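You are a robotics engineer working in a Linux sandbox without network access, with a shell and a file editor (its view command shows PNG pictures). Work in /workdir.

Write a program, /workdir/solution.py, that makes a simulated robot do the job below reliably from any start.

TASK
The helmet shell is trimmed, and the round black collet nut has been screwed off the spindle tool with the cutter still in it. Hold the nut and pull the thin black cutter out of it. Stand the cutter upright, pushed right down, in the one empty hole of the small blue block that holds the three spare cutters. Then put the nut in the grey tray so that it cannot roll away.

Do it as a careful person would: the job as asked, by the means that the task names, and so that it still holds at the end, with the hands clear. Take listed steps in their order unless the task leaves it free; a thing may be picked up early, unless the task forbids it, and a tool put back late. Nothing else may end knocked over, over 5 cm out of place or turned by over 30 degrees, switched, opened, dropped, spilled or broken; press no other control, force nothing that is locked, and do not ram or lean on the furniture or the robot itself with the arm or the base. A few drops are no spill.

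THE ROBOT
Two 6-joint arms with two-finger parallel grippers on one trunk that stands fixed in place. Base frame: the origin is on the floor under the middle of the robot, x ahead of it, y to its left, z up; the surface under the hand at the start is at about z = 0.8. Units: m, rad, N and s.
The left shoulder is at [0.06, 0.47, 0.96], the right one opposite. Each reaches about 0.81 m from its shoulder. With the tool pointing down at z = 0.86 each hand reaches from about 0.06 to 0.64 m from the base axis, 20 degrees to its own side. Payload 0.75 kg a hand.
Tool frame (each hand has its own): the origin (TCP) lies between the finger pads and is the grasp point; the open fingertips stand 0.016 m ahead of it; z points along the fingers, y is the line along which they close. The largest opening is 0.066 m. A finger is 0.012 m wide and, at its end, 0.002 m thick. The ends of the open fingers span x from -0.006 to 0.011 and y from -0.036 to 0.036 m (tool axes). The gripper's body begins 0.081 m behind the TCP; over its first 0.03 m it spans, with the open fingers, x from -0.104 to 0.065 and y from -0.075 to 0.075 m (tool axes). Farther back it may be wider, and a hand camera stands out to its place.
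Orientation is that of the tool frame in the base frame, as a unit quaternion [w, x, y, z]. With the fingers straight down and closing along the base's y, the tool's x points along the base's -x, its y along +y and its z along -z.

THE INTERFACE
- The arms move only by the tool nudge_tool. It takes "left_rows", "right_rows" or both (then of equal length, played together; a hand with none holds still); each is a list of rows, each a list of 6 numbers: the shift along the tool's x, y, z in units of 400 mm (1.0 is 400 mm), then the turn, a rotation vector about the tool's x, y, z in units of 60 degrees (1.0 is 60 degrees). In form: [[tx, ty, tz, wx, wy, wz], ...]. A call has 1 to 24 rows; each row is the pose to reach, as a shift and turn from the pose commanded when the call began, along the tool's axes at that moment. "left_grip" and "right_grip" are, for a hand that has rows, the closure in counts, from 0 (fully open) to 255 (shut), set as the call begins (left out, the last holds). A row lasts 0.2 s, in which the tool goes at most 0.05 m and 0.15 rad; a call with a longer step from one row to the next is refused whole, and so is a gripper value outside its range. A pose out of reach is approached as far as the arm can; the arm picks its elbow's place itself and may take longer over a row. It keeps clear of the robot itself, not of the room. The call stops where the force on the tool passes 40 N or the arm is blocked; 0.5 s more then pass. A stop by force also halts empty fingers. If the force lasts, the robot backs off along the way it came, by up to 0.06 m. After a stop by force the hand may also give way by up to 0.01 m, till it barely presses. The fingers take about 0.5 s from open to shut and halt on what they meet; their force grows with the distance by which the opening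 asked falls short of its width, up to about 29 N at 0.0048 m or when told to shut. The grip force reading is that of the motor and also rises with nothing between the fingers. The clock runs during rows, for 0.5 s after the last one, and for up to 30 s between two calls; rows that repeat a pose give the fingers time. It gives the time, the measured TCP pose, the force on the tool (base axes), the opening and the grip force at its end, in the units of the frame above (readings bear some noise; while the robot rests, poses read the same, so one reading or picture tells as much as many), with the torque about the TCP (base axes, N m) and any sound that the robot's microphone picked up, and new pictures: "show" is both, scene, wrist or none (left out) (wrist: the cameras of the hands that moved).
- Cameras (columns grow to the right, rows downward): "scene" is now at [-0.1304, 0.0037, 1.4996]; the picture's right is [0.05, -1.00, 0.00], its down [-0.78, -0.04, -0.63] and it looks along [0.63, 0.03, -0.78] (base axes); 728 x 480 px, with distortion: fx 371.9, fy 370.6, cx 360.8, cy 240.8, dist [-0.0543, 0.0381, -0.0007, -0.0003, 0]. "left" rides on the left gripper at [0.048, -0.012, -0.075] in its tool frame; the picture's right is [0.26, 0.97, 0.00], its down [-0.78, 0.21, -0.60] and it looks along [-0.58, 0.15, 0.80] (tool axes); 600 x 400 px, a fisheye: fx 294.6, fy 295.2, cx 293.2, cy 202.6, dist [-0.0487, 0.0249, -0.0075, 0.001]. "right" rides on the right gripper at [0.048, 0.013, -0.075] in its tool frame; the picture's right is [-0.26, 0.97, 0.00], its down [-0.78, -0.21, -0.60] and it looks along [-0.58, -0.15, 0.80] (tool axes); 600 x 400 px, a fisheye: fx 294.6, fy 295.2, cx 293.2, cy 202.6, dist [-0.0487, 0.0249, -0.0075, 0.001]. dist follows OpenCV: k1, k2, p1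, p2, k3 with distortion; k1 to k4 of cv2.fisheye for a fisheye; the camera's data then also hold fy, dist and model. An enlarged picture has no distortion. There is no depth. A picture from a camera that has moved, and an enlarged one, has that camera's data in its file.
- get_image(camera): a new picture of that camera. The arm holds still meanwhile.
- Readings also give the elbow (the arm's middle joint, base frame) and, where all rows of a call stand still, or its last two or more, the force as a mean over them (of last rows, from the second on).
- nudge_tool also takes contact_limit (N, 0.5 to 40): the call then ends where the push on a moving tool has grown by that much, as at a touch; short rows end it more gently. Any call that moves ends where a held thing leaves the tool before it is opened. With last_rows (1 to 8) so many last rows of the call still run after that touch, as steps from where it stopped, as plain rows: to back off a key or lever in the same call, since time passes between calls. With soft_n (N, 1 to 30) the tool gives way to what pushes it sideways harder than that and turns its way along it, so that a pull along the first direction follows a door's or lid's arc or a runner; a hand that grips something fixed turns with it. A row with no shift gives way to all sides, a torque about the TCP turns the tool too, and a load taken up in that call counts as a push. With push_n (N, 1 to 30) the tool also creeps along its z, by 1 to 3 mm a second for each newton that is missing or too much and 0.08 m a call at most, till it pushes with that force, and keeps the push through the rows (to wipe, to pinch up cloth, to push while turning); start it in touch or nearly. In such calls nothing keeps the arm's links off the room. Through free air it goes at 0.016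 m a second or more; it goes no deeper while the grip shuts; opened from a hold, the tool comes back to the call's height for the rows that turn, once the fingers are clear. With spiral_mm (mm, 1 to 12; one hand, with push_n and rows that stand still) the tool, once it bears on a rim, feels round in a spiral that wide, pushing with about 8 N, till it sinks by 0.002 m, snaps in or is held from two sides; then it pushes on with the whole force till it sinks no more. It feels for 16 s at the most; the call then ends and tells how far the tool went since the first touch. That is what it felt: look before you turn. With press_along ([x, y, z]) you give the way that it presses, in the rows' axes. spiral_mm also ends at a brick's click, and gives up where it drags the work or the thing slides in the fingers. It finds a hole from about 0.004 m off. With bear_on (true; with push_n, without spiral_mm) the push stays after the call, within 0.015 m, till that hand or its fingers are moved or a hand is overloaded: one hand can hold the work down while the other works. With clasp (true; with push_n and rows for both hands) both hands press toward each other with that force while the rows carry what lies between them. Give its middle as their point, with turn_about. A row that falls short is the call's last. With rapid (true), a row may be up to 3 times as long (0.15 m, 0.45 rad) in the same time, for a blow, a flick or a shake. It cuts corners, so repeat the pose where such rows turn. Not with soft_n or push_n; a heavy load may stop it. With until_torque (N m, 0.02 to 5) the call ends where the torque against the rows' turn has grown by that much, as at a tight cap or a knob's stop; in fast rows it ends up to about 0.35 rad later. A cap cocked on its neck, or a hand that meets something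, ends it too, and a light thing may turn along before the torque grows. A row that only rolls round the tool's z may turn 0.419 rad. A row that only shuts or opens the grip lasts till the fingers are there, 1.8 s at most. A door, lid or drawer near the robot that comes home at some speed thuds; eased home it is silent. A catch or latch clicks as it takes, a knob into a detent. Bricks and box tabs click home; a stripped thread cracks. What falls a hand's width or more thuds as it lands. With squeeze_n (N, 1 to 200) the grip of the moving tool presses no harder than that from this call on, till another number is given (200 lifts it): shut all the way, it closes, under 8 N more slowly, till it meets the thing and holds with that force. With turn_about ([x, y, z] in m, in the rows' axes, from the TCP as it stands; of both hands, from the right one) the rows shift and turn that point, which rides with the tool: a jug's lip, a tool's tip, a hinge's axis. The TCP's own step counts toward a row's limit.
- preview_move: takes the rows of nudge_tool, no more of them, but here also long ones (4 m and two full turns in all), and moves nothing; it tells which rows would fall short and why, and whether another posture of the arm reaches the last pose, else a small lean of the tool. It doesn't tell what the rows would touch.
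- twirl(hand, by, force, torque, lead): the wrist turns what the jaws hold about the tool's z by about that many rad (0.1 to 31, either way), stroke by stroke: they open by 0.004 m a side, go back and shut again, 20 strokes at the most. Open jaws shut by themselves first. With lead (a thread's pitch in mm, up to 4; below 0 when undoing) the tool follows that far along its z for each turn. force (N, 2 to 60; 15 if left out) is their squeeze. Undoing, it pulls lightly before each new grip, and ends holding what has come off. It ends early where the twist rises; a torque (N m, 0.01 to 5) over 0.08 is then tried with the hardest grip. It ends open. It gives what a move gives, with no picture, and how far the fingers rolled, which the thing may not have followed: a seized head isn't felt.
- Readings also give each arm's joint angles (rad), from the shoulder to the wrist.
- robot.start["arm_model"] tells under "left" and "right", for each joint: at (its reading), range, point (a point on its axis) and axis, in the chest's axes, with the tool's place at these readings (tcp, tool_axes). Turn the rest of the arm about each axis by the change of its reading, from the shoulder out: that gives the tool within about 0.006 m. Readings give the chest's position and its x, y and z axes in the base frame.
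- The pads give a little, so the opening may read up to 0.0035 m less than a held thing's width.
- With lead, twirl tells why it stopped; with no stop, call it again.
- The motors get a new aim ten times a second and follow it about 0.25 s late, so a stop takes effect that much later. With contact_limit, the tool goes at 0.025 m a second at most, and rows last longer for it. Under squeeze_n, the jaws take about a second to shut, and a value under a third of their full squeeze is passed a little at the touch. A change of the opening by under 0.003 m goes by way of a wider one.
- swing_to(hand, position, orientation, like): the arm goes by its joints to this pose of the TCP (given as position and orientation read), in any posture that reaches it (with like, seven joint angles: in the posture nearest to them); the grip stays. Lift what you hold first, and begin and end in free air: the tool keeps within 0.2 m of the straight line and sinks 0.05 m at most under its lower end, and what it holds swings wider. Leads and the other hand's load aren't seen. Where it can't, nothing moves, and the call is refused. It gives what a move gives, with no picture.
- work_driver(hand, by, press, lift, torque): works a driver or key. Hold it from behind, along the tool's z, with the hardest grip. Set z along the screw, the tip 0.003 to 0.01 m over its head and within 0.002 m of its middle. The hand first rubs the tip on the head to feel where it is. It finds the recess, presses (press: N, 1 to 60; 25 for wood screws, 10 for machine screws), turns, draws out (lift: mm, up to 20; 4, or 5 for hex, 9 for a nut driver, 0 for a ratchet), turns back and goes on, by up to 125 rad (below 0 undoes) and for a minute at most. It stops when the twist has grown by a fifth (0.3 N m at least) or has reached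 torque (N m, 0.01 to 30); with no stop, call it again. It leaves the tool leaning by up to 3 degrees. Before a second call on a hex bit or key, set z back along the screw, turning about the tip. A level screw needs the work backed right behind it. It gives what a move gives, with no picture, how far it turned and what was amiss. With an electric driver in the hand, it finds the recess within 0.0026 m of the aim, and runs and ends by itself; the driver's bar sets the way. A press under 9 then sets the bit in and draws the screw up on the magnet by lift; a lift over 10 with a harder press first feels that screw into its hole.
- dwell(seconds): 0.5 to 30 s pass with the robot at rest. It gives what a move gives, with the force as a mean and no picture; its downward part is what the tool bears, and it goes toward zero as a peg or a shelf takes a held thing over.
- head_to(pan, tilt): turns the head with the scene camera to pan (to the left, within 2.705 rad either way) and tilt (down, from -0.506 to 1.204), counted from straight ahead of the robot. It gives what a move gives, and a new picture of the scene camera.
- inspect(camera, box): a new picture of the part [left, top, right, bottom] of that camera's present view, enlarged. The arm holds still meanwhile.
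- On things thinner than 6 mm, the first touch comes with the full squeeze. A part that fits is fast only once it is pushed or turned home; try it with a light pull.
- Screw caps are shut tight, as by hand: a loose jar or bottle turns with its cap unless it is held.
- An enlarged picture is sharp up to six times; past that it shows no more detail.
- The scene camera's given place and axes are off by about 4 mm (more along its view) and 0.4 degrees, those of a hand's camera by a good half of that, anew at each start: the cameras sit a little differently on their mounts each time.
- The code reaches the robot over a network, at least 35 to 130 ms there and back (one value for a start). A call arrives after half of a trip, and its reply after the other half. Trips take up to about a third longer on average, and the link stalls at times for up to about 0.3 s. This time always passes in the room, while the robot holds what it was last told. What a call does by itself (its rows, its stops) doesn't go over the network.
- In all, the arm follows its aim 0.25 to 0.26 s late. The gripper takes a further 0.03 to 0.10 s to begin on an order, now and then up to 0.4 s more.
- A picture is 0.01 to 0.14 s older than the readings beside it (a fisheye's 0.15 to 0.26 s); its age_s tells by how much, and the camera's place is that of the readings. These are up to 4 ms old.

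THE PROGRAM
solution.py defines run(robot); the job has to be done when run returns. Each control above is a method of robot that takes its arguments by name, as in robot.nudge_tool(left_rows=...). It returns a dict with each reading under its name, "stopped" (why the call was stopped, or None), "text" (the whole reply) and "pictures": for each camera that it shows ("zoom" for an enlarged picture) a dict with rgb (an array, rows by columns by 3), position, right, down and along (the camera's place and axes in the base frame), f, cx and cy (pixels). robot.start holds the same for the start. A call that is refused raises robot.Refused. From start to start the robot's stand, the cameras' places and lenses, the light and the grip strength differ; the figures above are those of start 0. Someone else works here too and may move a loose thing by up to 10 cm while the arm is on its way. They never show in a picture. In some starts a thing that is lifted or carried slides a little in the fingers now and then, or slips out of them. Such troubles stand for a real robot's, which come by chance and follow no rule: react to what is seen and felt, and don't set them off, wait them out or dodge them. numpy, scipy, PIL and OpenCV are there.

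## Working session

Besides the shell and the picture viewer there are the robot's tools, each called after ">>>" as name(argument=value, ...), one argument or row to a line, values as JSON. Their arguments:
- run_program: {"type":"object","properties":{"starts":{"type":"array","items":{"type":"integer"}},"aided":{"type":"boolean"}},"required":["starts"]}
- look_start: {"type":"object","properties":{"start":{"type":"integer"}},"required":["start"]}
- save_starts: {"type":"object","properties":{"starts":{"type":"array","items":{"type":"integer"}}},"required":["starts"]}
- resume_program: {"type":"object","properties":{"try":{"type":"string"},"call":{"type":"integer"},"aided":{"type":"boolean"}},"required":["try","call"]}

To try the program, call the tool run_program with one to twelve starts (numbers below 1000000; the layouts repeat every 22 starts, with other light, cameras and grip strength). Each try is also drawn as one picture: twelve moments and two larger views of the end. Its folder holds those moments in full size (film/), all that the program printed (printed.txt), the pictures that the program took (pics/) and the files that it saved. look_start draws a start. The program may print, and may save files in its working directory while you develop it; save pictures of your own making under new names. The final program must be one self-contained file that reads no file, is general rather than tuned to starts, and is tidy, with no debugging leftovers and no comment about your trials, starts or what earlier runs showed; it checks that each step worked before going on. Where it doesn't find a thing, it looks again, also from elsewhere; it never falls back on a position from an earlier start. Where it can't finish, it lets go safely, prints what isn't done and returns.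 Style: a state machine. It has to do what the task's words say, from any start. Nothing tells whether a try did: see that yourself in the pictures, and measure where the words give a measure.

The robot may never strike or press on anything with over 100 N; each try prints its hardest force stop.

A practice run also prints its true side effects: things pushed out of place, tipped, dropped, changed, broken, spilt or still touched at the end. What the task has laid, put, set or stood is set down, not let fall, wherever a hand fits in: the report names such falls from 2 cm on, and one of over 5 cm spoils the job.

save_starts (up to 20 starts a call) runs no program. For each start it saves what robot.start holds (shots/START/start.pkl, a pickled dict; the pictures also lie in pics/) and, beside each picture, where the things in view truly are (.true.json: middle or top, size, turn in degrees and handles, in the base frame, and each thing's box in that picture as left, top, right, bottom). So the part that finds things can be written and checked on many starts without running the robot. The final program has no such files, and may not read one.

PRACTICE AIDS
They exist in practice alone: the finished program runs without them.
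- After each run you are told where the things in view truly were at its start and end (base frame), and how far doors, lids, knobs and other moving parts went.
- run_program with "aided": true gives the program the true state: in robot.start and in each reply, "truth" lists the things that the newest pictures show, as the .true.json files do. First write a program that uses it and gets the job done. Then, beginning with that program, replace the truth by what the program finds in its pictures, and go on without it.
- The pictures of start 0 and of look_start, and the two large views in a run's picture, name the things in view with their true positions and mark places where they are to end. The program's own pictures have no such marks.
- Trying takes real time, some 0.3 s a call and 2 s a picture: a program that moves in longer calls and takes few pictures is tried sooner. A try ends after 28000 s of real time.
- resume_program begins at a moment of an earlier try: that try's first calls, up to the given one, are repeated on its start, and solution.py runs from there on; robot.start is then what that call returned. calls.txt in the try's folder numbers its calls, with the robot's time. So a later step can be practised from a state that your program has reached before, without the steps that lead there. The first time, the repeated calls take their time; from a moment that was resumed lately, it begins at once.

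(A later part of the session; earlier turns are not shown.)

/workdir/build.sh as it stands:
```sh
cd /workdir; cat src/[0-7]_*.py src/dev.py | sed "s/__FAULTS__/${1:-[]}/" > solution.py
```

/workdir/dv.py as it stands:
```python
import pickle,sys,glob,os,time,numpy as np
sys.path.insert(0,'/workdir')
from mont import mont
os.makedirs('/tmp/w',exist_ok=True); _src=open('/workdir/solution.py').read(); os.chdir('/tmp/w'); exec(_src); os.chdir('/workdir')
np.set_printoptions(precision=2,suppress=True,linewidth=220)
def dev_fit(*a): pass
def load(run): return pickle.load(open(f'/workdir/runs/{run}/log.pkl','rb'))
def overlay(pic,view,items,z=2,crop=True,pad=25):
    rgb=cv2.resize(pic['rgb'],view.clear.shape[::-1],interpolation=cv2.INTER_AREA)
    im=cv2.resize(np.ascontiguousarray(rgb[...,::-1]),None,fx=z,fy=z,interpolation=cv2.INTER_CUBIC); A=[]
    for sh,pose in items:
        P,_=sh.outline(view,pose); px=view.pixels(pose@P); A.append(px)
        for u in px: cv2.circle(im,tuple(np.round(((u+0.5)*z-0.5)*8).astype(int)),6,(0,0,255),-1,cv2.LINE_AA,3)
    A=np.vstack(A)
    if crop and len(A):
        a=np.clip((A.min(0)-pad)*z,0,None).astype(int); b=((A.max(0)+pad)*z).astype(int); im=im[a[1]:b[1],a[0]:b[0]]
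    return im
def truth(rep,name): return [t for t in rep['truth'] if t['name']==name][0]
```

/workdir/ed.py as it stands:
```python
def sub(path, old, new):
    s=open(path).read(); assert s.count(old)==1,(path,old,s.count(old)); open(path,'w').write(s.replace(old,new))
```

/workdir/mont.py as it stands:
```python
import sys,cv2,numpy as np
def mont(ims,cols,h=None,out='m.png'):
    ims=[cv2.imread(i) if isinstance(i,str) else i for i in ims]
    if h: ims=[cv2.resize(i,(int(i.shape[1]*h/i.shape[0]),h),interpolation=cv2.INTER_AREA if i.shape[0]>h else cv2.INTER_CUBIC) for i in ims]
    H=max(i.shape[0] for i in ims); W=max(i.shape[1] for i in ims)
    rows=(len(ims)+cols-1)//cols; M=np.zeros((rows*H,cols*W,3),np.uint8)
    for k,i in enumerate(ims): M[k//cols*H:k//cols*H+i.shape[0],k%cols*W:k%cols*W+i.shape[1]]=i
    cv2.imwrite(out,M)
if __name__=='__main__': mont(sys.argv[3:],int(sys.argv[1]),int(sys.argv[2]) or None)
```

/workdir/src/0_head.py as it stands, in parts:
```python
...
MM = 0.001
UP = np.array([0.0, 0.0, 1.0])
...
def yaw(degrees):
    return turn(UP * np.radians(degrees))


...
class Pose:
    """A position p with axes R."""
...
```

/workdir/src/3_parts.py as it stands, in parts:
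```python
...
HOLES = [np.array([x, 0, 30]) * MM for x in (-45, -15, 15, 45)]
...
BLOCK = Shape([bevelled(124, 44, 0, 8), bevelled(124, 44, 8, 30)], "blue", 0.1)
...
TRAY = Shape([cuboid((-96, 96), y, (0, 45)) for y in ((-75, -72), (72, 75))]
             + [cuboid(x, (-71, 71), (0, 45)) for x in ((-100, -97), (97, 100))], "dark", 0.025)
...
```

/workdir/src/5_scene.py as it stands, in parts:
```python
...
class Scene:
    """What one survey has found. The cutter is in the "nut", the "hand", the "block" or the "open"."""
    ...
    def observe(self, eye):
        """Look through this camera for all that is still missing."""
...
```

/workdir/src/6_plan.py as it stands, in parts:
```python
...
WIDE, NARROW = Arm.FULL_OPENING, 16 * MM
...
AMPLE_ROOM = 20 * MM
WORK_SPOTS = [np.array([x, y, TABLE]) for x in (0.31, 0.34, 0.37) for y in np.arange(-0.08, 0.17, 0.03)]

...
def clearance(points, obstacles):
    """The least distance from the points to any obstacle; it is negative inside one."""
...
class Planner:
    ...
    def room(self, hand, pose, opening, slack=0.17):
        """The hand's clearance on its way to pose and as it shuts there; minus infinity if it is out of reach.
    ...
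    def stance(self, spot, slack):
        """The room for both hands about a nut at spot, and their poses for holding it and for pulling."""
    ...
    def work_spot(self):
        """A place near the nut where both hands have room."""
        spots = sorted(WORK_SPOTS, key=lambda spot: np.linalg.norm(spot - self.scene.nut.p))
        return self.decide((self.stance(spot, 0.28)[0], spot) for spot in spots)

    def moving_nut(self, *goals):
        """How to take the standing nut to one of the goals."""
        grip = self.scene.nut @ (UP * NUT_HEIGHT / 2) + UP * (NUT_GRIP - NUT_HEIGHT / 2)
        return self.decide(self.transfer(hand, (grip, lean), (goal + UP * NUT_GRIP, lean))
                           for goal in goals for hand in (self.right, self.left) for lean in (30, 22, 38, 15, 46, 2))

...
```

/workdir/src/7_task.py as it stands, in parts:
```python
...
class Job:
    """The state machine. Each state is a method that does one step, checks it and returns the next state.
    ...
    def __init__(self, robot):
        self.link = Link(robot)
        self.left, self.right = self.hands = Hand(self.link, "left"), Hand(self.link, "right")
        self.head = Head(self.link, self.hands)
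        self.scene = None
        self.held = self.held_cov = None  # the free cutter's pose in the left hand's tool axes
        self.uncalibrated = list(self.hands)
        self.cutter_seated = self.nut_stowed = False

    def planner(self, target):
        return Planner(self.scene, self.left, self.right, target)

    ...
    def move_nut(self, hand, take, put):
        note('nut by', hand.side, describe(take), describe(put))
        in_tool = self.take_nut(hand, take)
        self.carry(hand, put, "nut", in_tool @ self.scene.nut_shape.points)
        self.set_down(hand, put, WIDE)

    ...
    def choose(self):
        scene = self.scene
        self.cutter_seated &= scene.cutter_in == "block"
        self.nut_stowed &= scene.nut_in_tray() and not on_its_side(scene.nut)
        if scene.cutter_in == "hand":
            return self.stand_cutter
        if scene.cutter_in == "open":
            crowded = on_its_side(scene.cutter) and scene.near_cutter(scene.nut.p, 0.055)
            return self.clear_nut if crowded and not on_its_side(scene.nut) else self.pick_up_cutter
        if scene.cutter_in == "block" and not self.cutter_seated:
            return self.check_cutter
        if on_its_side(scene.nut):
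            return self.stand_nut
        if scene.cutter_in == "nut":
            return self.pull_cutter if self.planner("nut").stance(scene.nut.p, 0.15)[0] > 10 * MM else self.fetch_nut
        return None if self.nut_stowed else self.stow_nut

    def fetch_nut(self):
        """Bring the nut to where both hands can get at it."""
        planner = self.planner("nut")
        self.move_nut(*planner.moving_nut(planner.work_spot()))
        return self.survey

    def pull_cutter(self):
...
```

```bash
cd /workdir && python - <<'E'
from ed import sub
sub('src/6_plan.py','for x in (0.31, 0.34, 0.37)','for x in (0.29, 0.315, 0.34, 0.37)')
sub('src/7_task.py','''            return self.pull_cutter if self.planner("nut").stance(scene.nut.p, 0.15)[0] > 10 * MM else self.fetch_nut
''','''            room = self.planner("nut").stance(scene.nut.p, 0.15)[0]
            return self.pull_cutter if room > (2 if self.nut_fetched else 10) * MM else self.fetch_nut
''')
sub('src/7_task.py','''        self.move_nut(*planner.moving_nut(planner.work_spot()))
''','''        self.move_nut(*planner.moving_nut(planner.work_spot()))
        self.nut_fetched = True
''')
sub('src/7_task.py','self.cutter_seated = self.nut_stowed = False','self.nut_fetched = self.cutter_seated = self.nut_stowed = False')
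E
sh build.sh; cat b9.py | head -30; ls shots | tr '\n' ' '
```

```text
import os,time,sys; os.makedirs('/tmp/w',exist_ok=True); src=open('/workdir/solution.py').read(); os.chdir('/tmp/w'); exec(src)
import pickle
start=pickle.load(open(f'/workdir/shots/0/start.pkl','rb'))
class R: pass
r=R(); r.start=start; j=Job(r)
for y0 in (0,-0.05,0.05):
    s=j.scene=Scene(None,'nut'); s.nut=Pose([0.47,y0,0.8]); s.block=Pose([0.45,y0+0.17,0.8],yaw(90)); s.tray=Pose([0.45,y0-0.19,0.8],yaw(90)); s.hole=HOLES[0]
    P=j.planner('nut'); t=time.time(); print('stance here',P.stance(s.nut.p,0.15)[0]); spot=P.work_spot(); print(spot*1e3,P.stance(spot,0.28)[0],time.time()-t)
    t=time.time(); h,a,b=P.moving_nut(spot); print(h.side,describe(a),describe(b),time.time()-t)
    s.nut=Pose(spot); s.cutter_in='block'; P=j.planner('nut'); t=time.time(); h,a,b=P.moving_nut(s.tray.p+UP*0.004); print(h.side,describe(a),describe(b),P.room(h,b,WIDE),time.time()-t)
    P=j.planner('cutter'); print([round(P.room(j.left,pinching(s.mouth+UP*0.021,h,50),NARROW)*1e3,1) for h in (0,-15,15,-30,30)])
    for x in (0.31,0.34,0.37,0.40): print(x,[f'{max(-1,j.planner("nut").stance(np.array([x,y,0.8]),0.15)[0])*1e3:.0f}/{max(-1,j.planner("nut").stance(np.array([x,y,0.8]),0.28)[0])*1e3:.0f}'.replace('-1000','x') for y in np.arange(-0.08,0.17,0.03)])
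0 1 10 11 12 13 14 15 16 17 18 19 2 20 21 22 23 24 25 26 27 28 29 3 30 31 32 33 34 35 36 37 38 39 4 5 6 7 8 9 
```

```bash
cd /workdir && cat > b23.py <<'E'
from dv import *
from multiprocessing import Pool
G=Scene.observe.__globals__
def one(seed):
    rng=np.random.default_rng(seed)
    start=pickle.load(open(f'/workdir/shots/{seed%40}/start.pkl','rb'))
    class R: pass
    R.start=start; j=Job(R)
    y0=(0,-0.05,0.05)[seed%3]; off=np.r_[rng.uniform(-0.02,0.02,2),0]
    s=j.scene=Scene(None,'nut'); s.block=Pose([0.45,y0+0.17,0.8]+off,yaw(90)); s.tray=Pose([0.45,y0-0.19,0.8]+off,yaw(90)); s.hole=HOLES[0]
    def shove(p):
        while True:
            a=rng.uniform(0,2*np.pi); q=p+rng.uniform(0.05,0.1)*np.array([np.cos(a),np.sin(a),0])
            if clearance(q[None]+UP*0.01,[(s.block,BLOCK.points),(s.tray,TRAY.points)])>0.03 and 0.25<q[0]<0.58: return q
    s.nut=Pose([0.47,y0,0.8]+off); out=[]; t=time.time()
    try:
        if seed%2: s.nut=Pose(shove(s.nut.p))
        out.append(f'y0 {y0} nut {(s.nut.p[:2]*1e3).round()}')
        P=j.planner('nut'); spot=P.work_spot(); h,a,b=P.moving_nut(spot)
        r=[P.room(h,a,WIDE),P.room(h,b,WIDE),P.stance(spot+np.r_[rng.normal(0,0.004,2),0],0.15)[0]]
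        s.nut=Pose(spot if seed%4<2 else shove(spot)); s.cutter_in='block'; out.append(f'spot {(spot[:2]*1e3).round()} then {(s.nut.p[:2]*1e3).round()}')
        P=j.planner('nut'); h2,a,b=P.moving_nut(s.tray.p+UP*0.004); r+=[P.room(h2,a,WIDE),P.room(h2,b,WIDE)]
        out.append(f'{h.side} {h2.side} {(np.array(r)*1e3).round()}')
        if min(r)>0.012: return (spot[0],time.time()-t)
    except Setback as e: out.append(str(e))
    return ' '.join(out)
with Pool(2) as p: R=p.map(one,range(120))
ok=[r for r in R if not isinstance(r,str)]
from collections import Counter
print(len(ok),Counter(r[0] for r in ok),max(r[1] for r in ok))
for r in R:
    if isinstance(r,str): print(r)
E
time python b23.py
```

```text
114 Counter({np.float64(0.29): 41, np.float64(0.34): 34, np.float64(0.315): 25, np.float64(0.37): 14}) 3.702122688293457
y0 -0.05 nut [508. -94.] spot [370.  40.] then [370.  40.] right right [ 0. 23. 20. 30. 25.]
y0 0 nut [481.  -2.] spot [315.  70.] then [397. 125.] right right [20. 34. 25. 13.  8.]
y0 0.05 nut [426.  72.] spot [290.  70.] then [319. 158.] right right [21. 20. 27. 11. 18.]
y0 0 nut [467.  17.] spot [315. 100.] then [260. 156.] left right [34. 34. 21.  6. 17.]
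y0 -0.05 nut [489. -92.] spot [340.  40.] then [320. 132.] left right [ 9. 37. 25. 21. 16.]
y0 0.05 nut [482. 135.] spot [290. 130.] then [337. 206.] no hand can get at the nut
real	1m54.557s
user	3m28.512s
sys	0m0.354s
```

```bash
cd /workdir && ls && wc -l src/*.py && cat src/0_head.py src/1_arm.py
```

```text
a1.py
a2.py
a3.py
a4.py
a5.py
a6.py
a7.py
b1.py
b10.py
b11.py
b12.py
b13.py
b14.py
b15.py
b16.py
b17.py
b18.py
b19.py
b2.py
b20.py
b21.py
b22.py
b23.py
b3.py
b4.py
b5.py
b6.py
b7.py
b8.py
b9.py
base.py
build.sh
dv.py
ed.py
err.pkl
hook.py
kin.py
m.png
m1.png
mont.py
pics
pk.py
rp.py
runs
servo_test.py
shots
solution.py
src
src_v1
start0
sv.py
t1.py
tab.py
tr.py
vis.py
   99 src/0_head.py
  207 src/1_arm.py
  207 src/2_vision.py
   82 src/3_parts.py
  110 src/4_hand.py
  195 src/5_scene.py
  133 src/6_plan.py
  418 src/7_task.py
   80 src/dev.py
 1531 total
"""Pull the cutter out of the collet nut, stand it in the blue block and put the nut in the tray.

The scene camera tells roughly where things are. The arms' readings are off by centimetres,
so every approach is steered by fitting outlines of the known parts to the hand cameras' pictures.
"""
import contextlib
import itertools

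import cv2
import numpy as np
from scipy.linalg import block_diag
from scipy.ndimage import maximum_filter1d
from scipy.spatial.transform import Rotation

MM = 0.001
UP = np.array([0.0, 0.0, 1.0])
TABLE = 0.8
WORK_AREA = np.array([[0.24, -0.42, TABLE], [0.60, 0.42, TABLE]])  # corners of the free part of the table


class Setback(Exception):
    """A step did not work; the state machine looks afresh at how things stand."""


# ---------------------------------------------------------------- geometry

def unit(v):
    return v / (np.linalg.norm(v, axis=-1, keepdims=True) + 1e-12)


def turn(vector):
    return Rotation.from_rotvec(vector).as_matrix()


def turn_vector(matrix):
    return Rotation.from_matrix(matrix).as_rotvec()


def yaw(degrees):
    return turn(UP * np.radians(degrees))


def heading_of(v):
    return np.degrees(np.arctan2(v[1], v[0]))


def angle_between(a, b):
    return np.degrees(np.arccos(np.clip(unit(a) @ unit(b), -1, 1)))


def turn_onto(a, b):
    """The smallest rotation that takes direction a to direction b."""
    return turn(unit(np.cross(a, b)) * np.radians(angle_between(a, b)))


def nearest_rotation(matrix):
    u, _, vt = np.linalg.svd(matrix)
    return u @ vt


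def leaning(heading, lean):
    """Tool axes with the fingers pointing along heading, lean degrees up from straight down."""
    return yaw(heading) @ turn([0, -np.radians(lean), 0]) @ np.diag([-1.0, 1.0, -1.0])


class Pose:
    """A position p with axes R."""

    def __init__(self, p, R=None):
        self.p = np.array(p, float)
        self.R = np.eye(3) if R is None else R

    def __matmul__(self, other):
        if isinstance(other, Pose):
            return Pose(self.p + self.R @ other.p, self.R @ other.R)
        return np.asarray(other) @ self.R.T + self.p

    def inverse(self):
        return Pose(-self.R.T @ self.p, self.R.T)

    def shifted(self, by):
        return Pose(self.p + by, self.R)

    def offset_to(self, other):
        return np.r_[other.p - self.p, turn_vector(other.R @ self.R.T)]

    def moved(self, offset):
        return Pose(self.p + offset[:3], turn(offset[3:]) @ self.R)

    def turned(self, vector, pivot):
        """Turned by a vector in the outer axes, about a point given in its own."""
        R = turn(vector) @ self.R
        return Pose(self @ pivot - R @ pivot, R)

    @property
    def axis(self):
        return self.R[:, 2]


# ---------------------------------------------------------------- arms

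class Link:
    """The robot's controls, remembering the newest readings."""

    def __init__(self, robot):
        self.robot = robot
        self.readings = robot.start

    def call(self, control, **arguments):
        try:
            reply = getattr(self.robot, control)(**arguments)
        except self.robot.Refused as refusal:
            raise Setback(f"{control} was refused: {refusal}") from refusal
        if "left_position" in reply:
            self.readings = reply
        return reply


class Chain:
    """Kinematics of one arm, from the model that the robot gives."""

    def __init__(self, start, side):
        model = start["arm_model"][side]
        chest = Pose(start["chest position"], np.array(start["chest axes"], float).T)
        self.joints = [i for i, (low, high) in enumerate(model["range"]) if high > low]
        self.home = np.array(model["at"])[self.joints]
        self.limits = np.array(model["range"])[self.joints]
        self.points = chest @ np.array(model["point"])[self.joints]
        self.axes = unit(np.array(model["axis"])[self.joints] @ chest.R.T)
        self.tool = chest @ Pose(model["tcp"], nearest_rotation(np.array(model["tool_axes"]).T))
        self.shoulder = self.points[1]
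        self.wrist = self.tool.inverse() @ self.points[4]

    def forward(self, q):
        """The tool's pose and Jacobian at joint angles q."""
        frame, axes, points = Pose(np.zeros(3)), [], []
        for R, axis, point in zip(turn(self.axes * (q - self.home)[:, None]), self.axes, self.points):
            axes.append(frame.R @ axis)
            points.append(frame @ point)
            frame = frame @ Pose(point - R @ point, R)
        tool = frame @ self.tool
        return tool, np.vstack([np.cross(axes, tool.p - np.array(points)).T, np.array(axes).T])

    def pose(self, q):
        return self.forward(q)[0]

    def bring(self, point, goal, q):
        """q with waist, shoulder and elbow changed so that a point of the tool is at goal, or None."""
        for _ in range(25):
            tool, J = self.forward(q)
            error = goal - tool @ point
            if np.abs(error).max() < 2e-5:
                return q
            step = np.linalg.solve(J[:3, :3] + np.cross(J[3:, :3].T, tool.R @ point).T, error)
            q = q + np.r_[step * min(1.0, 0.4 / np.abs(step).max()), 0, 0, 0]
        return None

    def posture(self, goal):
        """Joint angles for goal with the elbow up and the wrist bent forward, or None."""
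        q = self.bring(self.wrist, goal @ self.wrist, np.r_[self.home[:3], 0, 0, 0])
        if q is None:
            return None
        tool, J = self.forward(q)
        roll, pitch = J[3:, 3], J[3:, 4]
        frame = np.column_stack([roll, pitch, np.cross(roll, pitch)])
        q[3:] = Rotation.from_matrix(frame.T @ goal.R @ tool.R.T @ frame).as_euler("XYX")
        return q if self.slack(q) > 0 else None

    def slack(self, q):
        """How far q is from the nearest joint limit, stretched elbow or straight wrist (rad)."""
        return min((q - self.limits[:, 0]).min(), (self.limits[:, 1] - q).min(), q[2] - 0.3, q[4] - 0.05)


class Arm:
    """Moves one hand in true coordinates, allowing for joint friction and for errors of the readings."""

    FRICTION_BAND = np.array([3.0, 17.0, 7.0, 3.0, 4.0, 3.0]) * 1e-3
    STIFFNESS = np.array([400.0, 170.0, 400.0, 100.0, 150.0, 100.0])  # N m / rad
    ENCODER_STEP = 1.6e-3
    BIAS_SPREAD = np.r_[np.radians([1.5, 1.5, 1.5, 3.5, 3.0, 3.0]), 8 * MM, 8 * MM, 4 * MM]
    BIAS_DRIFT = np.r_[np.radians([0.2, 0.2, 0.3, 1.2, 1.2, 1.2]), 4 * MM, 4 * MM, 3 * MM]
    FULL_OPENING = 0.066

    def __init__(self, link, side):
        self.link, self.side = link, side
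        self.chain = Chain(link.readings, side)
        self.command = self.angles()
        self.shut = False
        self.bias = np.zeros(9)  # true minus read: six joint angles, then a shift
        self.doubt()

    def doubt(self):
        """Trust what has been learnt about the bias only halfway."""
        self.bias = self.bias / 2
        self.bias_cov = np.diag(self.BIAS_SPREAD ** 2)
        self.last_fix = self.angles()

    def reading(self, name):
        return self.link.readings[f"{self.side}_{name}"]

    @property
    def opening(self):
        return self.reading("opening")

    def angles(self):
        return np.array(self.reading("joint angles"))[self.chain.joints]

    def true_pose(self, q, bias):
        return self.chain.pose(q + bias[:6]).shifted(bias[6:])

    def pose(self):
        """Where the tool is believed to be truly."""
        return self.true_pose(self.angles(), self.bias)

    def posture(self, goal):
        return self.chain.posture(goal.shifted(-self.bias[6:]))

    def reaches(self, goal, slack=0.2):
        q = self.posture(goal)
        return q is not None and self.chain.slack(q) > slack

    def play(self, commands, **options):
        """Command a series of joint angles, as rows relative to the present command."""
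        origin = self.chain.pose(self.command).inverse()
        steps = [origin @ self.chain.pose(q) for q in commands]
        rows = [np.r_[s.p / 0.4, turn_vector(s.R) / np.radians(60)].tolist() for s in steps]
        reply = self.link.call("nudge_tool", **{f"{self.side}_rows": rows}, **options)
        self.command = self.angles() if reply["stopped"] else commands[-1]
        if reply["stopped"]:
            raise Setback(f"the {self.side} arm was stopped: {reply['stopped']}")

    def path(self, goal, parts, arch=(0, 0)):
        """True joint angles at these parts of the way to goal, with the wrist's joints turning evenly.

        The TCP goes straight, but for arch: extra heights, spread evenly along the way."""
        begin, end = self.angles() + self.bias[:6], self.posture(goal)
        if end is None:
            raise Setback(f"the {self.side} hand cannot reach {goal.p.round(3)}")
        path, first, last = [begin], self.chain.pose(begin).p, self.chain.pose(end).p
        for t, height in zip(parts, np.interp(parts, np.linspace(0, 1, len(arch)), arch)):
            q = np.r_[path[-1][:3], begin[3:] + t * (end - begin)[3:]]
            path.append(self.chain.bring(np.zeros(3), first + t * (last - first) + UP * height, q))
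            if path[-1] is None:
                raise Setback(f"the {self.side} hand has no straight way to {goal.p.round(3)}")
        return np.array(path[1:])

    def way_to(self, goal, arch=(0, 0)):
        """The tool's poses at even steps of the way to goal."""
        return [self.chain.pose(q).shifted(self.bias[6:]) for q in self.path(goal, np.linspace(0, 1, 13), arch)]

    def move(self, goal, speed=0.15, rest=0, arch=(0, 0)):
        """Go to goal; each joint's command leads it by the friction that it has to overcome."""
        way = self.way_to(goal, arch)
        steps = np.array([a.offset_to(b) for a, b in zip(way, way[1:])])
        shift, swing = (np.linalg.norm(part, axis=1).max() * len(steps) for part in (steps[:, :3], steps[:, 3:]))
        t = np.linspace(0, 1, int(1.35 * max(shift / (0.2 * speed), swing / 0.09)) + 2)[1:]
        path = self.path(goal, t + t * t * (1 - t), arch) - self.bias[:6]
        path = np.vstack([path] + [path[-1]] * rest)
        band = self.FRICTION_BAND
        for part in np.array_split(path, int(np.ceil(len(path) / 24))):
            begin = anchor = self.angles()
            lead, commands = np.clip(self.command - begin, -1.5 * band, 1.5 * band), []
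            for q in part:
                moving = np.abs(q - anchor) > self.ENCODER_STEP
                way = np.sign(q - anchor)
                lead = np.where(moving & (lead * way < 0.7 * band), way * band, lead)
                anchor = np.where(moving, q, anchor)
                commands.append(q + lead)
            self.play(commands)
            travelled = np.ptp(np.vstack([begin, part]), axis=0) > 0.08
            self.command = np.where(travelled, self.angles() + np.sign(lead) * band, self.command)

    def settle(self, goal, within=1.5 * MM, speed=0.06, tries=3):
        """Move to goal and make small corrections till the hand is there."""
        for _ in range(tries):
            self.move(goal, speed, rest=2)
            if np.linalg.norm(self.pose().p - goal.p) < within:
                return

    def lower(self, goal, step=3 * MM):
        """Sink step by step to goal, from straight above it; tell whether something held the hand up."""
        height = self.pose().p[2] - goal.p[2]
        for left in np.linspace(height, 0, int(np.ceil(abs(height) / step)) + 1)[1:]:
            self.move(goal.shifted(UP * left), 0.03)
            if self.pose().p[2] - goal.p[2] - left > 4 * MM:
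                return True
        return False

    def push(self, force):
        """Load the soft joints so that the hand bears on what it touches with this force (less their friction)."""
        q = self.angles()
        goal = q + self.chain.forward(q)[1][:3].T @ force / self.STIFFNESS
        self.play(np.linspace(self.command, goal, 5)[1:])

    def relax(self):
        self.push(np.zeros(3))

    def grip(self, opening):
        closure = int(round(255 * (1 - opening / self.FULL_OPENING)))
        self.shut = opening == 0
        self.play([self.command] * 3, **{f"{self.side}_grip": closure})

    def holds(self, width):
        return self.shut and width - 4.5 * MM < self.opening < width + 3 * MM
```

```bash
cd /workdir && cat src/2_vision.py src/3_parts.py
```

```text
# ---------------------------------------------------------------- vision

class View:
    """An undistorted picture. Points and poses are given in the camera's own axes."""

    def __init__(self, picture, finest=np.inf):
        axes = np.column_stack([picture["right"], picture["down"], picture["along"]])
        self.camera = Pose(picture["position"], nearest_rotation(axes))
        scale = min(1.0, finest / picture["f"])
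        self.f, self.centre = picture["f"] * scale, (np.array([picture["cx"], picture["cy"]]) + 0.5) * scale - 0.5
        rgb = cv2.resize(picture["rgb"].astype(np.float32), None, fx=scale, fy=scale, interpolation=cv2.INTER_AREA)
        rgb = cv2.GaussianBlur(rgb, (0, 0), 0.7)
        grey = rgb.mean(axis=2)
        rgb = rgb / np.median(rgb[grey >= np.percentile(grey, 70)], axis=0)
        dark, blue = 1 - rgb.mean(axis=2), 2.5 * (rgb[..., 2] - rgb[..., 0])
        self.layers = {"dark": dark, "blue": blue, "black": dark - 0.7 * blue.clip(0)}
        self.clear = np.ones(grey.shape, np.float32)

    def pixels(self, points):
        return points[..., :2] / np.maximum(points[..., 2:], 8 * MM) * self.f + self.centre

    def rays(self, pixels):
        return np.concatenate([(pixels - self.centre) / self.f, np.ones_like(pixels[..., :1])], axis=-1)

    def on_level(self, pixels, height):
        """Where the rays through these pixels meet a level plane, in the base frame."""
        rays = self.rays(pixels) @ self.camera.R.T
        return self.camera.p + rays * (height - self.camera.p[2]) / np.minimum(rays[..., 2:], -1e-3)

    def sample(self, layer, pixels):
        at = np.atleast_2d(pixels).astype(np.float32)
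        values = cv2.remap(layer, at.reshape(len(at), -1, 2), None, cv2.INTER_LINEAR)
        return values.reshape(at.shape[:-1])

    def cover(self, shape, pose, margin):
        """Leave out of all fits what the shape hides."""
        for part in shape.parts:
            hull = cv2.convexHull(self.pixels(pose @ part).round().astype(np.int32))
            cv2.fillConvexPoly(self.clear, hull, 0.0)
            cv2.polylines(self.clear, [hull], True, 0.0, 2 * margin)


class Shape:
    """A body made of convex parts (point sets), and the picture layer in which it stands out."""

    def __init__(self, parts, layer="black", contrast=0.06):
        self.parts, self.layer, self.contrast = parts, layer, contrast
        self.points = np.vstack(parts)
        self.middle = self.points.mean(axis=0)

    def outline(self, view, pose):
        """Points of the body on its visible outline, and the outline's outward normals in the picture."""
        hulls, found = [], []
        for part in self.parts:
            flat = view.pixels(pose @ part)
            order = cv2.convexHull(flat.astype(np.float32), returnPoints=False)[:, 0]
            edges = np.roll(flat[order], -1, axis=0) - flat[order]
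            normals = unit(edges[:, ::-1] * [1, -1])
            hulls.append((normals, (normals * flat[order]).sum(axis=1)))
            run = np.r_[0, np.cumsum(np.linalg.norm(edges, axis=1))]
            along = np.linspace(0, run[-1], int(min(run[-1] / 3, 500)) + 1, endpoint=False)
            corners = part[np.r_[order, order[0]]]
            points = np.column_stack([np.interp(along, run, c) for c in corners.T])
            found.append((points, normals[np.searchsorted(run, along, side="right") - 1]))
        owner = np.concatenate([np.full(len(points), i) for i, (points, _) in enumerate(found)])
        points, normals = (np.vstack(column) for column in zip(*found))
        beyond = view.pixels(pose @ points) + 1.5 * normals
        keep = view.sample(view.clear, beyond) > 0.99
        for i, (sides, offsets) in enumerate(hulls):
            keep &= (owner == i) | ((beyond @ sides.T - offsets).max(axis=1) > 0)
        return points[keep], normals[keep]

    def find_edges(self, view, pixels, normals, reach):
        """How far along each normal the picture's edge lies; not a number where there is none."""
        steps = np.arange(-reach - 1.5, reach + 1.6, 0.5)
        at = pixels[:, None] + steps[:, None] * normals[:, None]
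        profile = view.sample(view.layers[self.layer], at)
        usable = view.sample(view.clear, at) > 0.99
        fall = (profile[:, :-4] - profile[:, 4:]) * (usable[:, :-4] & usable[:, 4:])
        places = steps[2:-2]
        rank = fall * np.exp(-0.5 * (places / reach) ** 2)
        best = rank.argmax(axis=1)
        peak = fall[np.arange(len(fall)), best]
        crest = np.clip(fall - 0.6 * peak[:, None], 0, None) * (np.abs(places - places[best, None]) < 3) + 1e-9
        return np.where(peak > self.contrast, crest @ places / crest.sum(axis=1), np.nan)

    def match(self, view, pose, allowed):
        """The allowed shift in the picture at which the silhouette fits best, and how well it does."""
        flats = [view.pixels(pose @ part) / 2 for part in self.parts]
        corner = np.floor(np.vstack(flats).min(axis=0)) - 8
        size = np.clip(np.vstack(flats).max(axis=0) - corner + 9, 1, 600).astype(int)
        inside = np.zeros(size[::-1], np.float32)
        for flat in flats:
            cv2.fillConvexPoly(inside, cv2.convexHull((flat - corner).round().astype(np.int32)), 1.0)
        around = cv2.dilate(inside, np.ones((13, 13))) - inside
        clear = view.clear[::2, ::2]
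        layer = np.clip(view.layers[self.layer], 0, 0.7)[::2, ::2] * clear

        def mean(image, over):
            kernel = over / max(over.sum(), 1)
            return cv2.filter2D(image, -1, kernel, anchor=tuple(size // 2), borderType=cv2.BORDER_CONSTANT)

        background = (mean(layer, around) + 0.01) / (mean(clear, around) + 0.02)
        response = mean(layer, inside) - mean(clear, inside) * background
        shifts = 2 * (np.dstack(np.indices(layer.shape)[::-1]) - corner - size // 2)
        response[~allowed(shifts)] = -1
        best = np.unravel_index(response.argmax(), response.shape)
        return shifts[best], float(response[best])


class Fit:
    """Estimates unknowns x (normal, zero mean, covariance prior) so that shapes at place(x) fit a view."""

    def __init__(self, view, shapes, place, prior):
        self.view, self.shapes, self.place = view, shapes, place
        self.prior, self.cov = np.linalg.inv(prior), prior
        self.x = np.zeros(len(prior))
        self.score = 0.0

    def slopes(self, points):
        """The points' pixels, and how these change with the unknowns."""
        pixels = self.view.pixels(self.place(self.x) @ points)
        moved = [self.view.pixels(self.place(self.x + 1e-5 * e) @ points) for e in np.eye(len(self.x))]
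        return pixels, (np.stack(moved, axis=2) - pixels[..., None]) / 1e-5

    def search(self):
        """Jump to where the first shape's silhouette matches best, as far as the prior allows."""
        shape = self.shapes[0]
        middle = shape.middle[None]
        pixel, J = self.slopes(middle)
        within = 4 * np.sqrt(np.linalg.eigvalsh(J[0] @ self.cov @ J[0].T).max()) + 6
        goal = pixel + shape.match(self.view, self.place(self.x), lambda s: np.linalg.norm(s, axis=2) < within)[0]
        for _ in range(4):
            pixel, J = self.slopes(middle)
            self.x += np.linalg.solve(J[0].T @ J[0] + self.prior, J[0].T @ (goal - pixel)[0] - self.prior @ self.x)
        return self

    def refine(self, reaches=(14, 10, 7, 5, 3, 3)):
        """Pull the outlines onto the picture's edges; score is the share of them that lies on one."""
        blur = 0.0  # blur and glare make everything look a little thinner or thicker
        for reach in reaches:
            outlines = [shape.outline(self.view, self.place(self.x)) for shape in self.shapes]
            if len(outlines[0][0]) < 12:
                self.score = 0.0
                return self
            rows, misses, weights = [], [], []
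            for shape, (points, normals) in zip(self.shapes, outlines):
                if len(points) < 6:
                    continue
                pixels, J = self.slopes(points)
                miss = shape.find_edges(self.view, pixels + blur * normals, normals, reach)
                rows.append(np.column_stack([np.einsum("ni,nij->nj", normals, J), np.ones(len(points))]))
                misses.append(np.nan_to_num(miss, nan=1e3))
                weights.append(np.full(len(points), min(1.0, 6 / np.sqrt(len(points)))))
            J, miss, weight = np.vstack(rows), np.concatenate(misses), np.concatenate(weights)
            prior = block_diag(self.prior, 1 / 0.4 ** 2)
            step = np.zeros(len(prior))
            for width in (2.0 * reach, reach, 0.6 * reach):
                w = weight * np.clip(1 - ((miss - J @ step) / width) ** 2, 0, 1) ** 2 * (3 / reach) ** 2
                information = J.T @ (J * w[:, None]) + prior
                step = np.linalg.solve(information, J.T @ (w * miss) - prior @ np.r_[self.x, blur])
            self.x, blur = self.x + step[:-1], blur + step[-1]
            self.cov = np.linalg.inv(information)[:-1, :-1]
            self.score = float(np.mean(np.abs(miss - J @ step) < 1.5))
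        return self

    @property
    def surprise(self):
        """How many standard deviations the result lies from the prior."""
        return float(np.sqrt(self.x @ self.prior @ self.x))


def rough_poses(view, shape, attitudes, area):
    """For each attitude, the pose in the base frame at which the shape's silhouette matches best; the best first.

    An attitude is a pose that rests with its middle over the origin; area is two opposite corners."""
    to_camera = view.camera.inverse()

    def within(points):
        return ((points > area[0]) & (points < area[1]))[..., :2].all(axis=-1)

    def slide(pose):
        centre = pose @ shape.middle
        pixel = view.pixels(to_camera @ centre)
        shift, response = shape.match(view, to_camera @ pose, lambda s: within(view.on_level(pixel + s, centre[2])))
        return response, pose.shifted(view.on_level(pixel + shift, centre[2]) - centre)

    found = [slide(slide(attitude.shifted(area.mean(axis=0)))[1]) for attitude in attitudes]
    return [pose for _, pose in sorted(found, key=lambda match: -match[0])]


def find_resting(view, shape, attitudes, area):
    """The pose in which the shape best fits the view, and the fit's score; a mostly hidden shape scores low."""
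    to_camera = view.camera.inverse()

    def fit(pose):
        def place(x):
            return pose.moved(np.r_[x[:2], 0, 0, 0, x[2]])

        prior = np.diag([8 * MM, 8 * MM, 0.15]) ** 2
        result = Fit(view, [shape], lambda x: to_camera @ place(x), prior).refine((8, 5, 3, 3))
        in_sight = view.sample(view.clear, view.pixels(to_camera @ place(result.x) @ shape.points)).mean()
        return place(result.x), result.score * min(1.0, float(in_sight) / 0.65)

    return max((fit(pose) for pose in rough_poses(view, shape, attitudes, area)[:4]), key=lambda found: found[1])


# ---------------------------------------------------------------- the parts (sizes in mm, z up from their foot)

def revolved(*profile):
    """Points of a round part, from (radius, height) pairs."""
    angles = np.linspace(0, 2 * np.pi, 40, endpoint=False)
    return np.array([[r * np.cos(a), r * np.sin(a), z] for r, z in profile for a in angles]) * MM


def cuboid(xs, ys, zs):
    return np.array(list(itertools.product(xs, ys, zs)), float) * MM


def bevelled(length, width, low, high, bevel=1.5):
    x, y = np.array([-length, length]) / 2, np.array([-width, width]) / 2
    less = np.array([bevel, -bevel])
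    z = np.array([low, high])
    return np.vstack([cuboid(x, y + less, z + less), cuboid(x + less, y, z + less), cuboid(x + less, y + less, z)])


def finger_pair(opening, *sections):
    """Both fingers in tool axes; a section is (z, lowest x, highest x, inner y, outer y)."""
    finger = np.vstack([cuboid(s[1:3], s[3:], s[:1]) for s in sections]) + [0, opening / 2, 0]
    return [finger, finger * [1, -1, 1]]


class Fingertips(Shape):
    """The wedge at the end of each finger."""

    def __init__(self, opening):
        super().__init__(finger_pair(opening, (16, -1.45, 8.45, 0, 1.9), (-20, -14.2, 15, 3.45, 19.7)))

    def outline(self, view, pose):
        points, normals = super().outline(view, pose)
        keep = points[:, 2] > -8 * MM
        return points[keep], normals[keep]


def fingers(opening):
    return Shape(finger_pair(opening, (16, -1.5, 8.5, 0, 2), (-20, -14.5, 15, 3, 20))
                 + finger_pair(opening, (-20, -14.5, 15, 3, 20), (-35, -21, 30, 3, 25), (-55, -27, 31, 3, 25)))


NUT_WIDTH, NUT_HEIGHT = 42 * MM, 23.6 * MM
CUTTER_WIDTH, CUTTER_LENGTH = 6 * MM, 50 * MM
CUTTER_SEAT = 14 * MM  # height of the cutter's foot while it is in the nut
HOLE_DEPTH, TRAY_FLOOR = 22 * MM, 4 * MM
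HOLES = [np.array([x, 0, 30]) * MM for x in (-45, -15, 15, 45)]

NUT = Shape([revolved((20.35, 0), (20.85, 0.5), (20.85, 18), (17.6, 23.6))])
NUT_SURFACE = revolved((20.85, 4), (20.85, 9), (20.85, 14), (13, 23.6), (15.5, 23.6), (15.6, 0), (17.2, 0))
NUT_NORMALS = revolved((1, 0), (1, 0), (1, 0), (0, 1), (0, 1), (0, -1), (0, -1)) / MM
CUTTER_HEAD = Shape([revolved((4.1, 28.2), (4.1, 30.6)), revolved((2.95, 30.6), (2.95, 49.8))])
CUTTER = Shape([revolved((2.9, 0), (2.9, 28.2))] + CUTTER_HEAD.parts)
NUT_WITH_CUTTER = Shape(NUT.parts + [part + UP * CUTTER_SEAT for part in CUTTER.parts])
BLOCK = Shape([bevelled(124, 44, 0, 8), bevelled(124, 44, 8, 30)], "blue", 0.1)
HOLE = revolved((4.2, 0))
SPARE = cuboid((-5, 5), (-5, 5), (0, 28))
TRAY = Shape([cuboid((-96, 96), y, (0, 45)) for y in ((-75, -72), (72, 75))]
             + [cuboid(x, (-71, 71), (0, 45)) for x in ((-100, -97), (97, 100))], "dark", 0.025)


def lying(heading, height, length, tilt=90):
    """The attitude of a round part on its side, with its middle at this height and its top toward heading."""
    R = yaw(heading) @ turn([0, np.radians(tilt), 0])
    return Pose(UP * height - R[:, 2] * length / 2, R)


def on_its_side(pose):
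    return abs(pose.axis[2]) < 0.5


def either_way(pose, length):
    """The pose of a round part and, if that lies on its side, the same end for end."""
    return [pose, pose @ Pose(UP * length, turn([np.pi, 0, 0]))][:1 + on_its_side(pose)]


FLAT = [Pose(np.zeros(3), yaw(heading)) for heading in range(0, 180, 15)]
NUT_OVERTURNED = Pose(UP * NUT_HEIGHT, turn([np.pi, 0, 0]))
NUT_LYING = [lying(heading, 20 * MM, NUT_HEIGHT, 100) for heading in range(0, 360, 15)]  # its top is the heavy end
CUTTER_LYING = [lying(heading, 3.5 * MM, CUTTER_LENGTH) for heading in range(0, 360, 12)]
```

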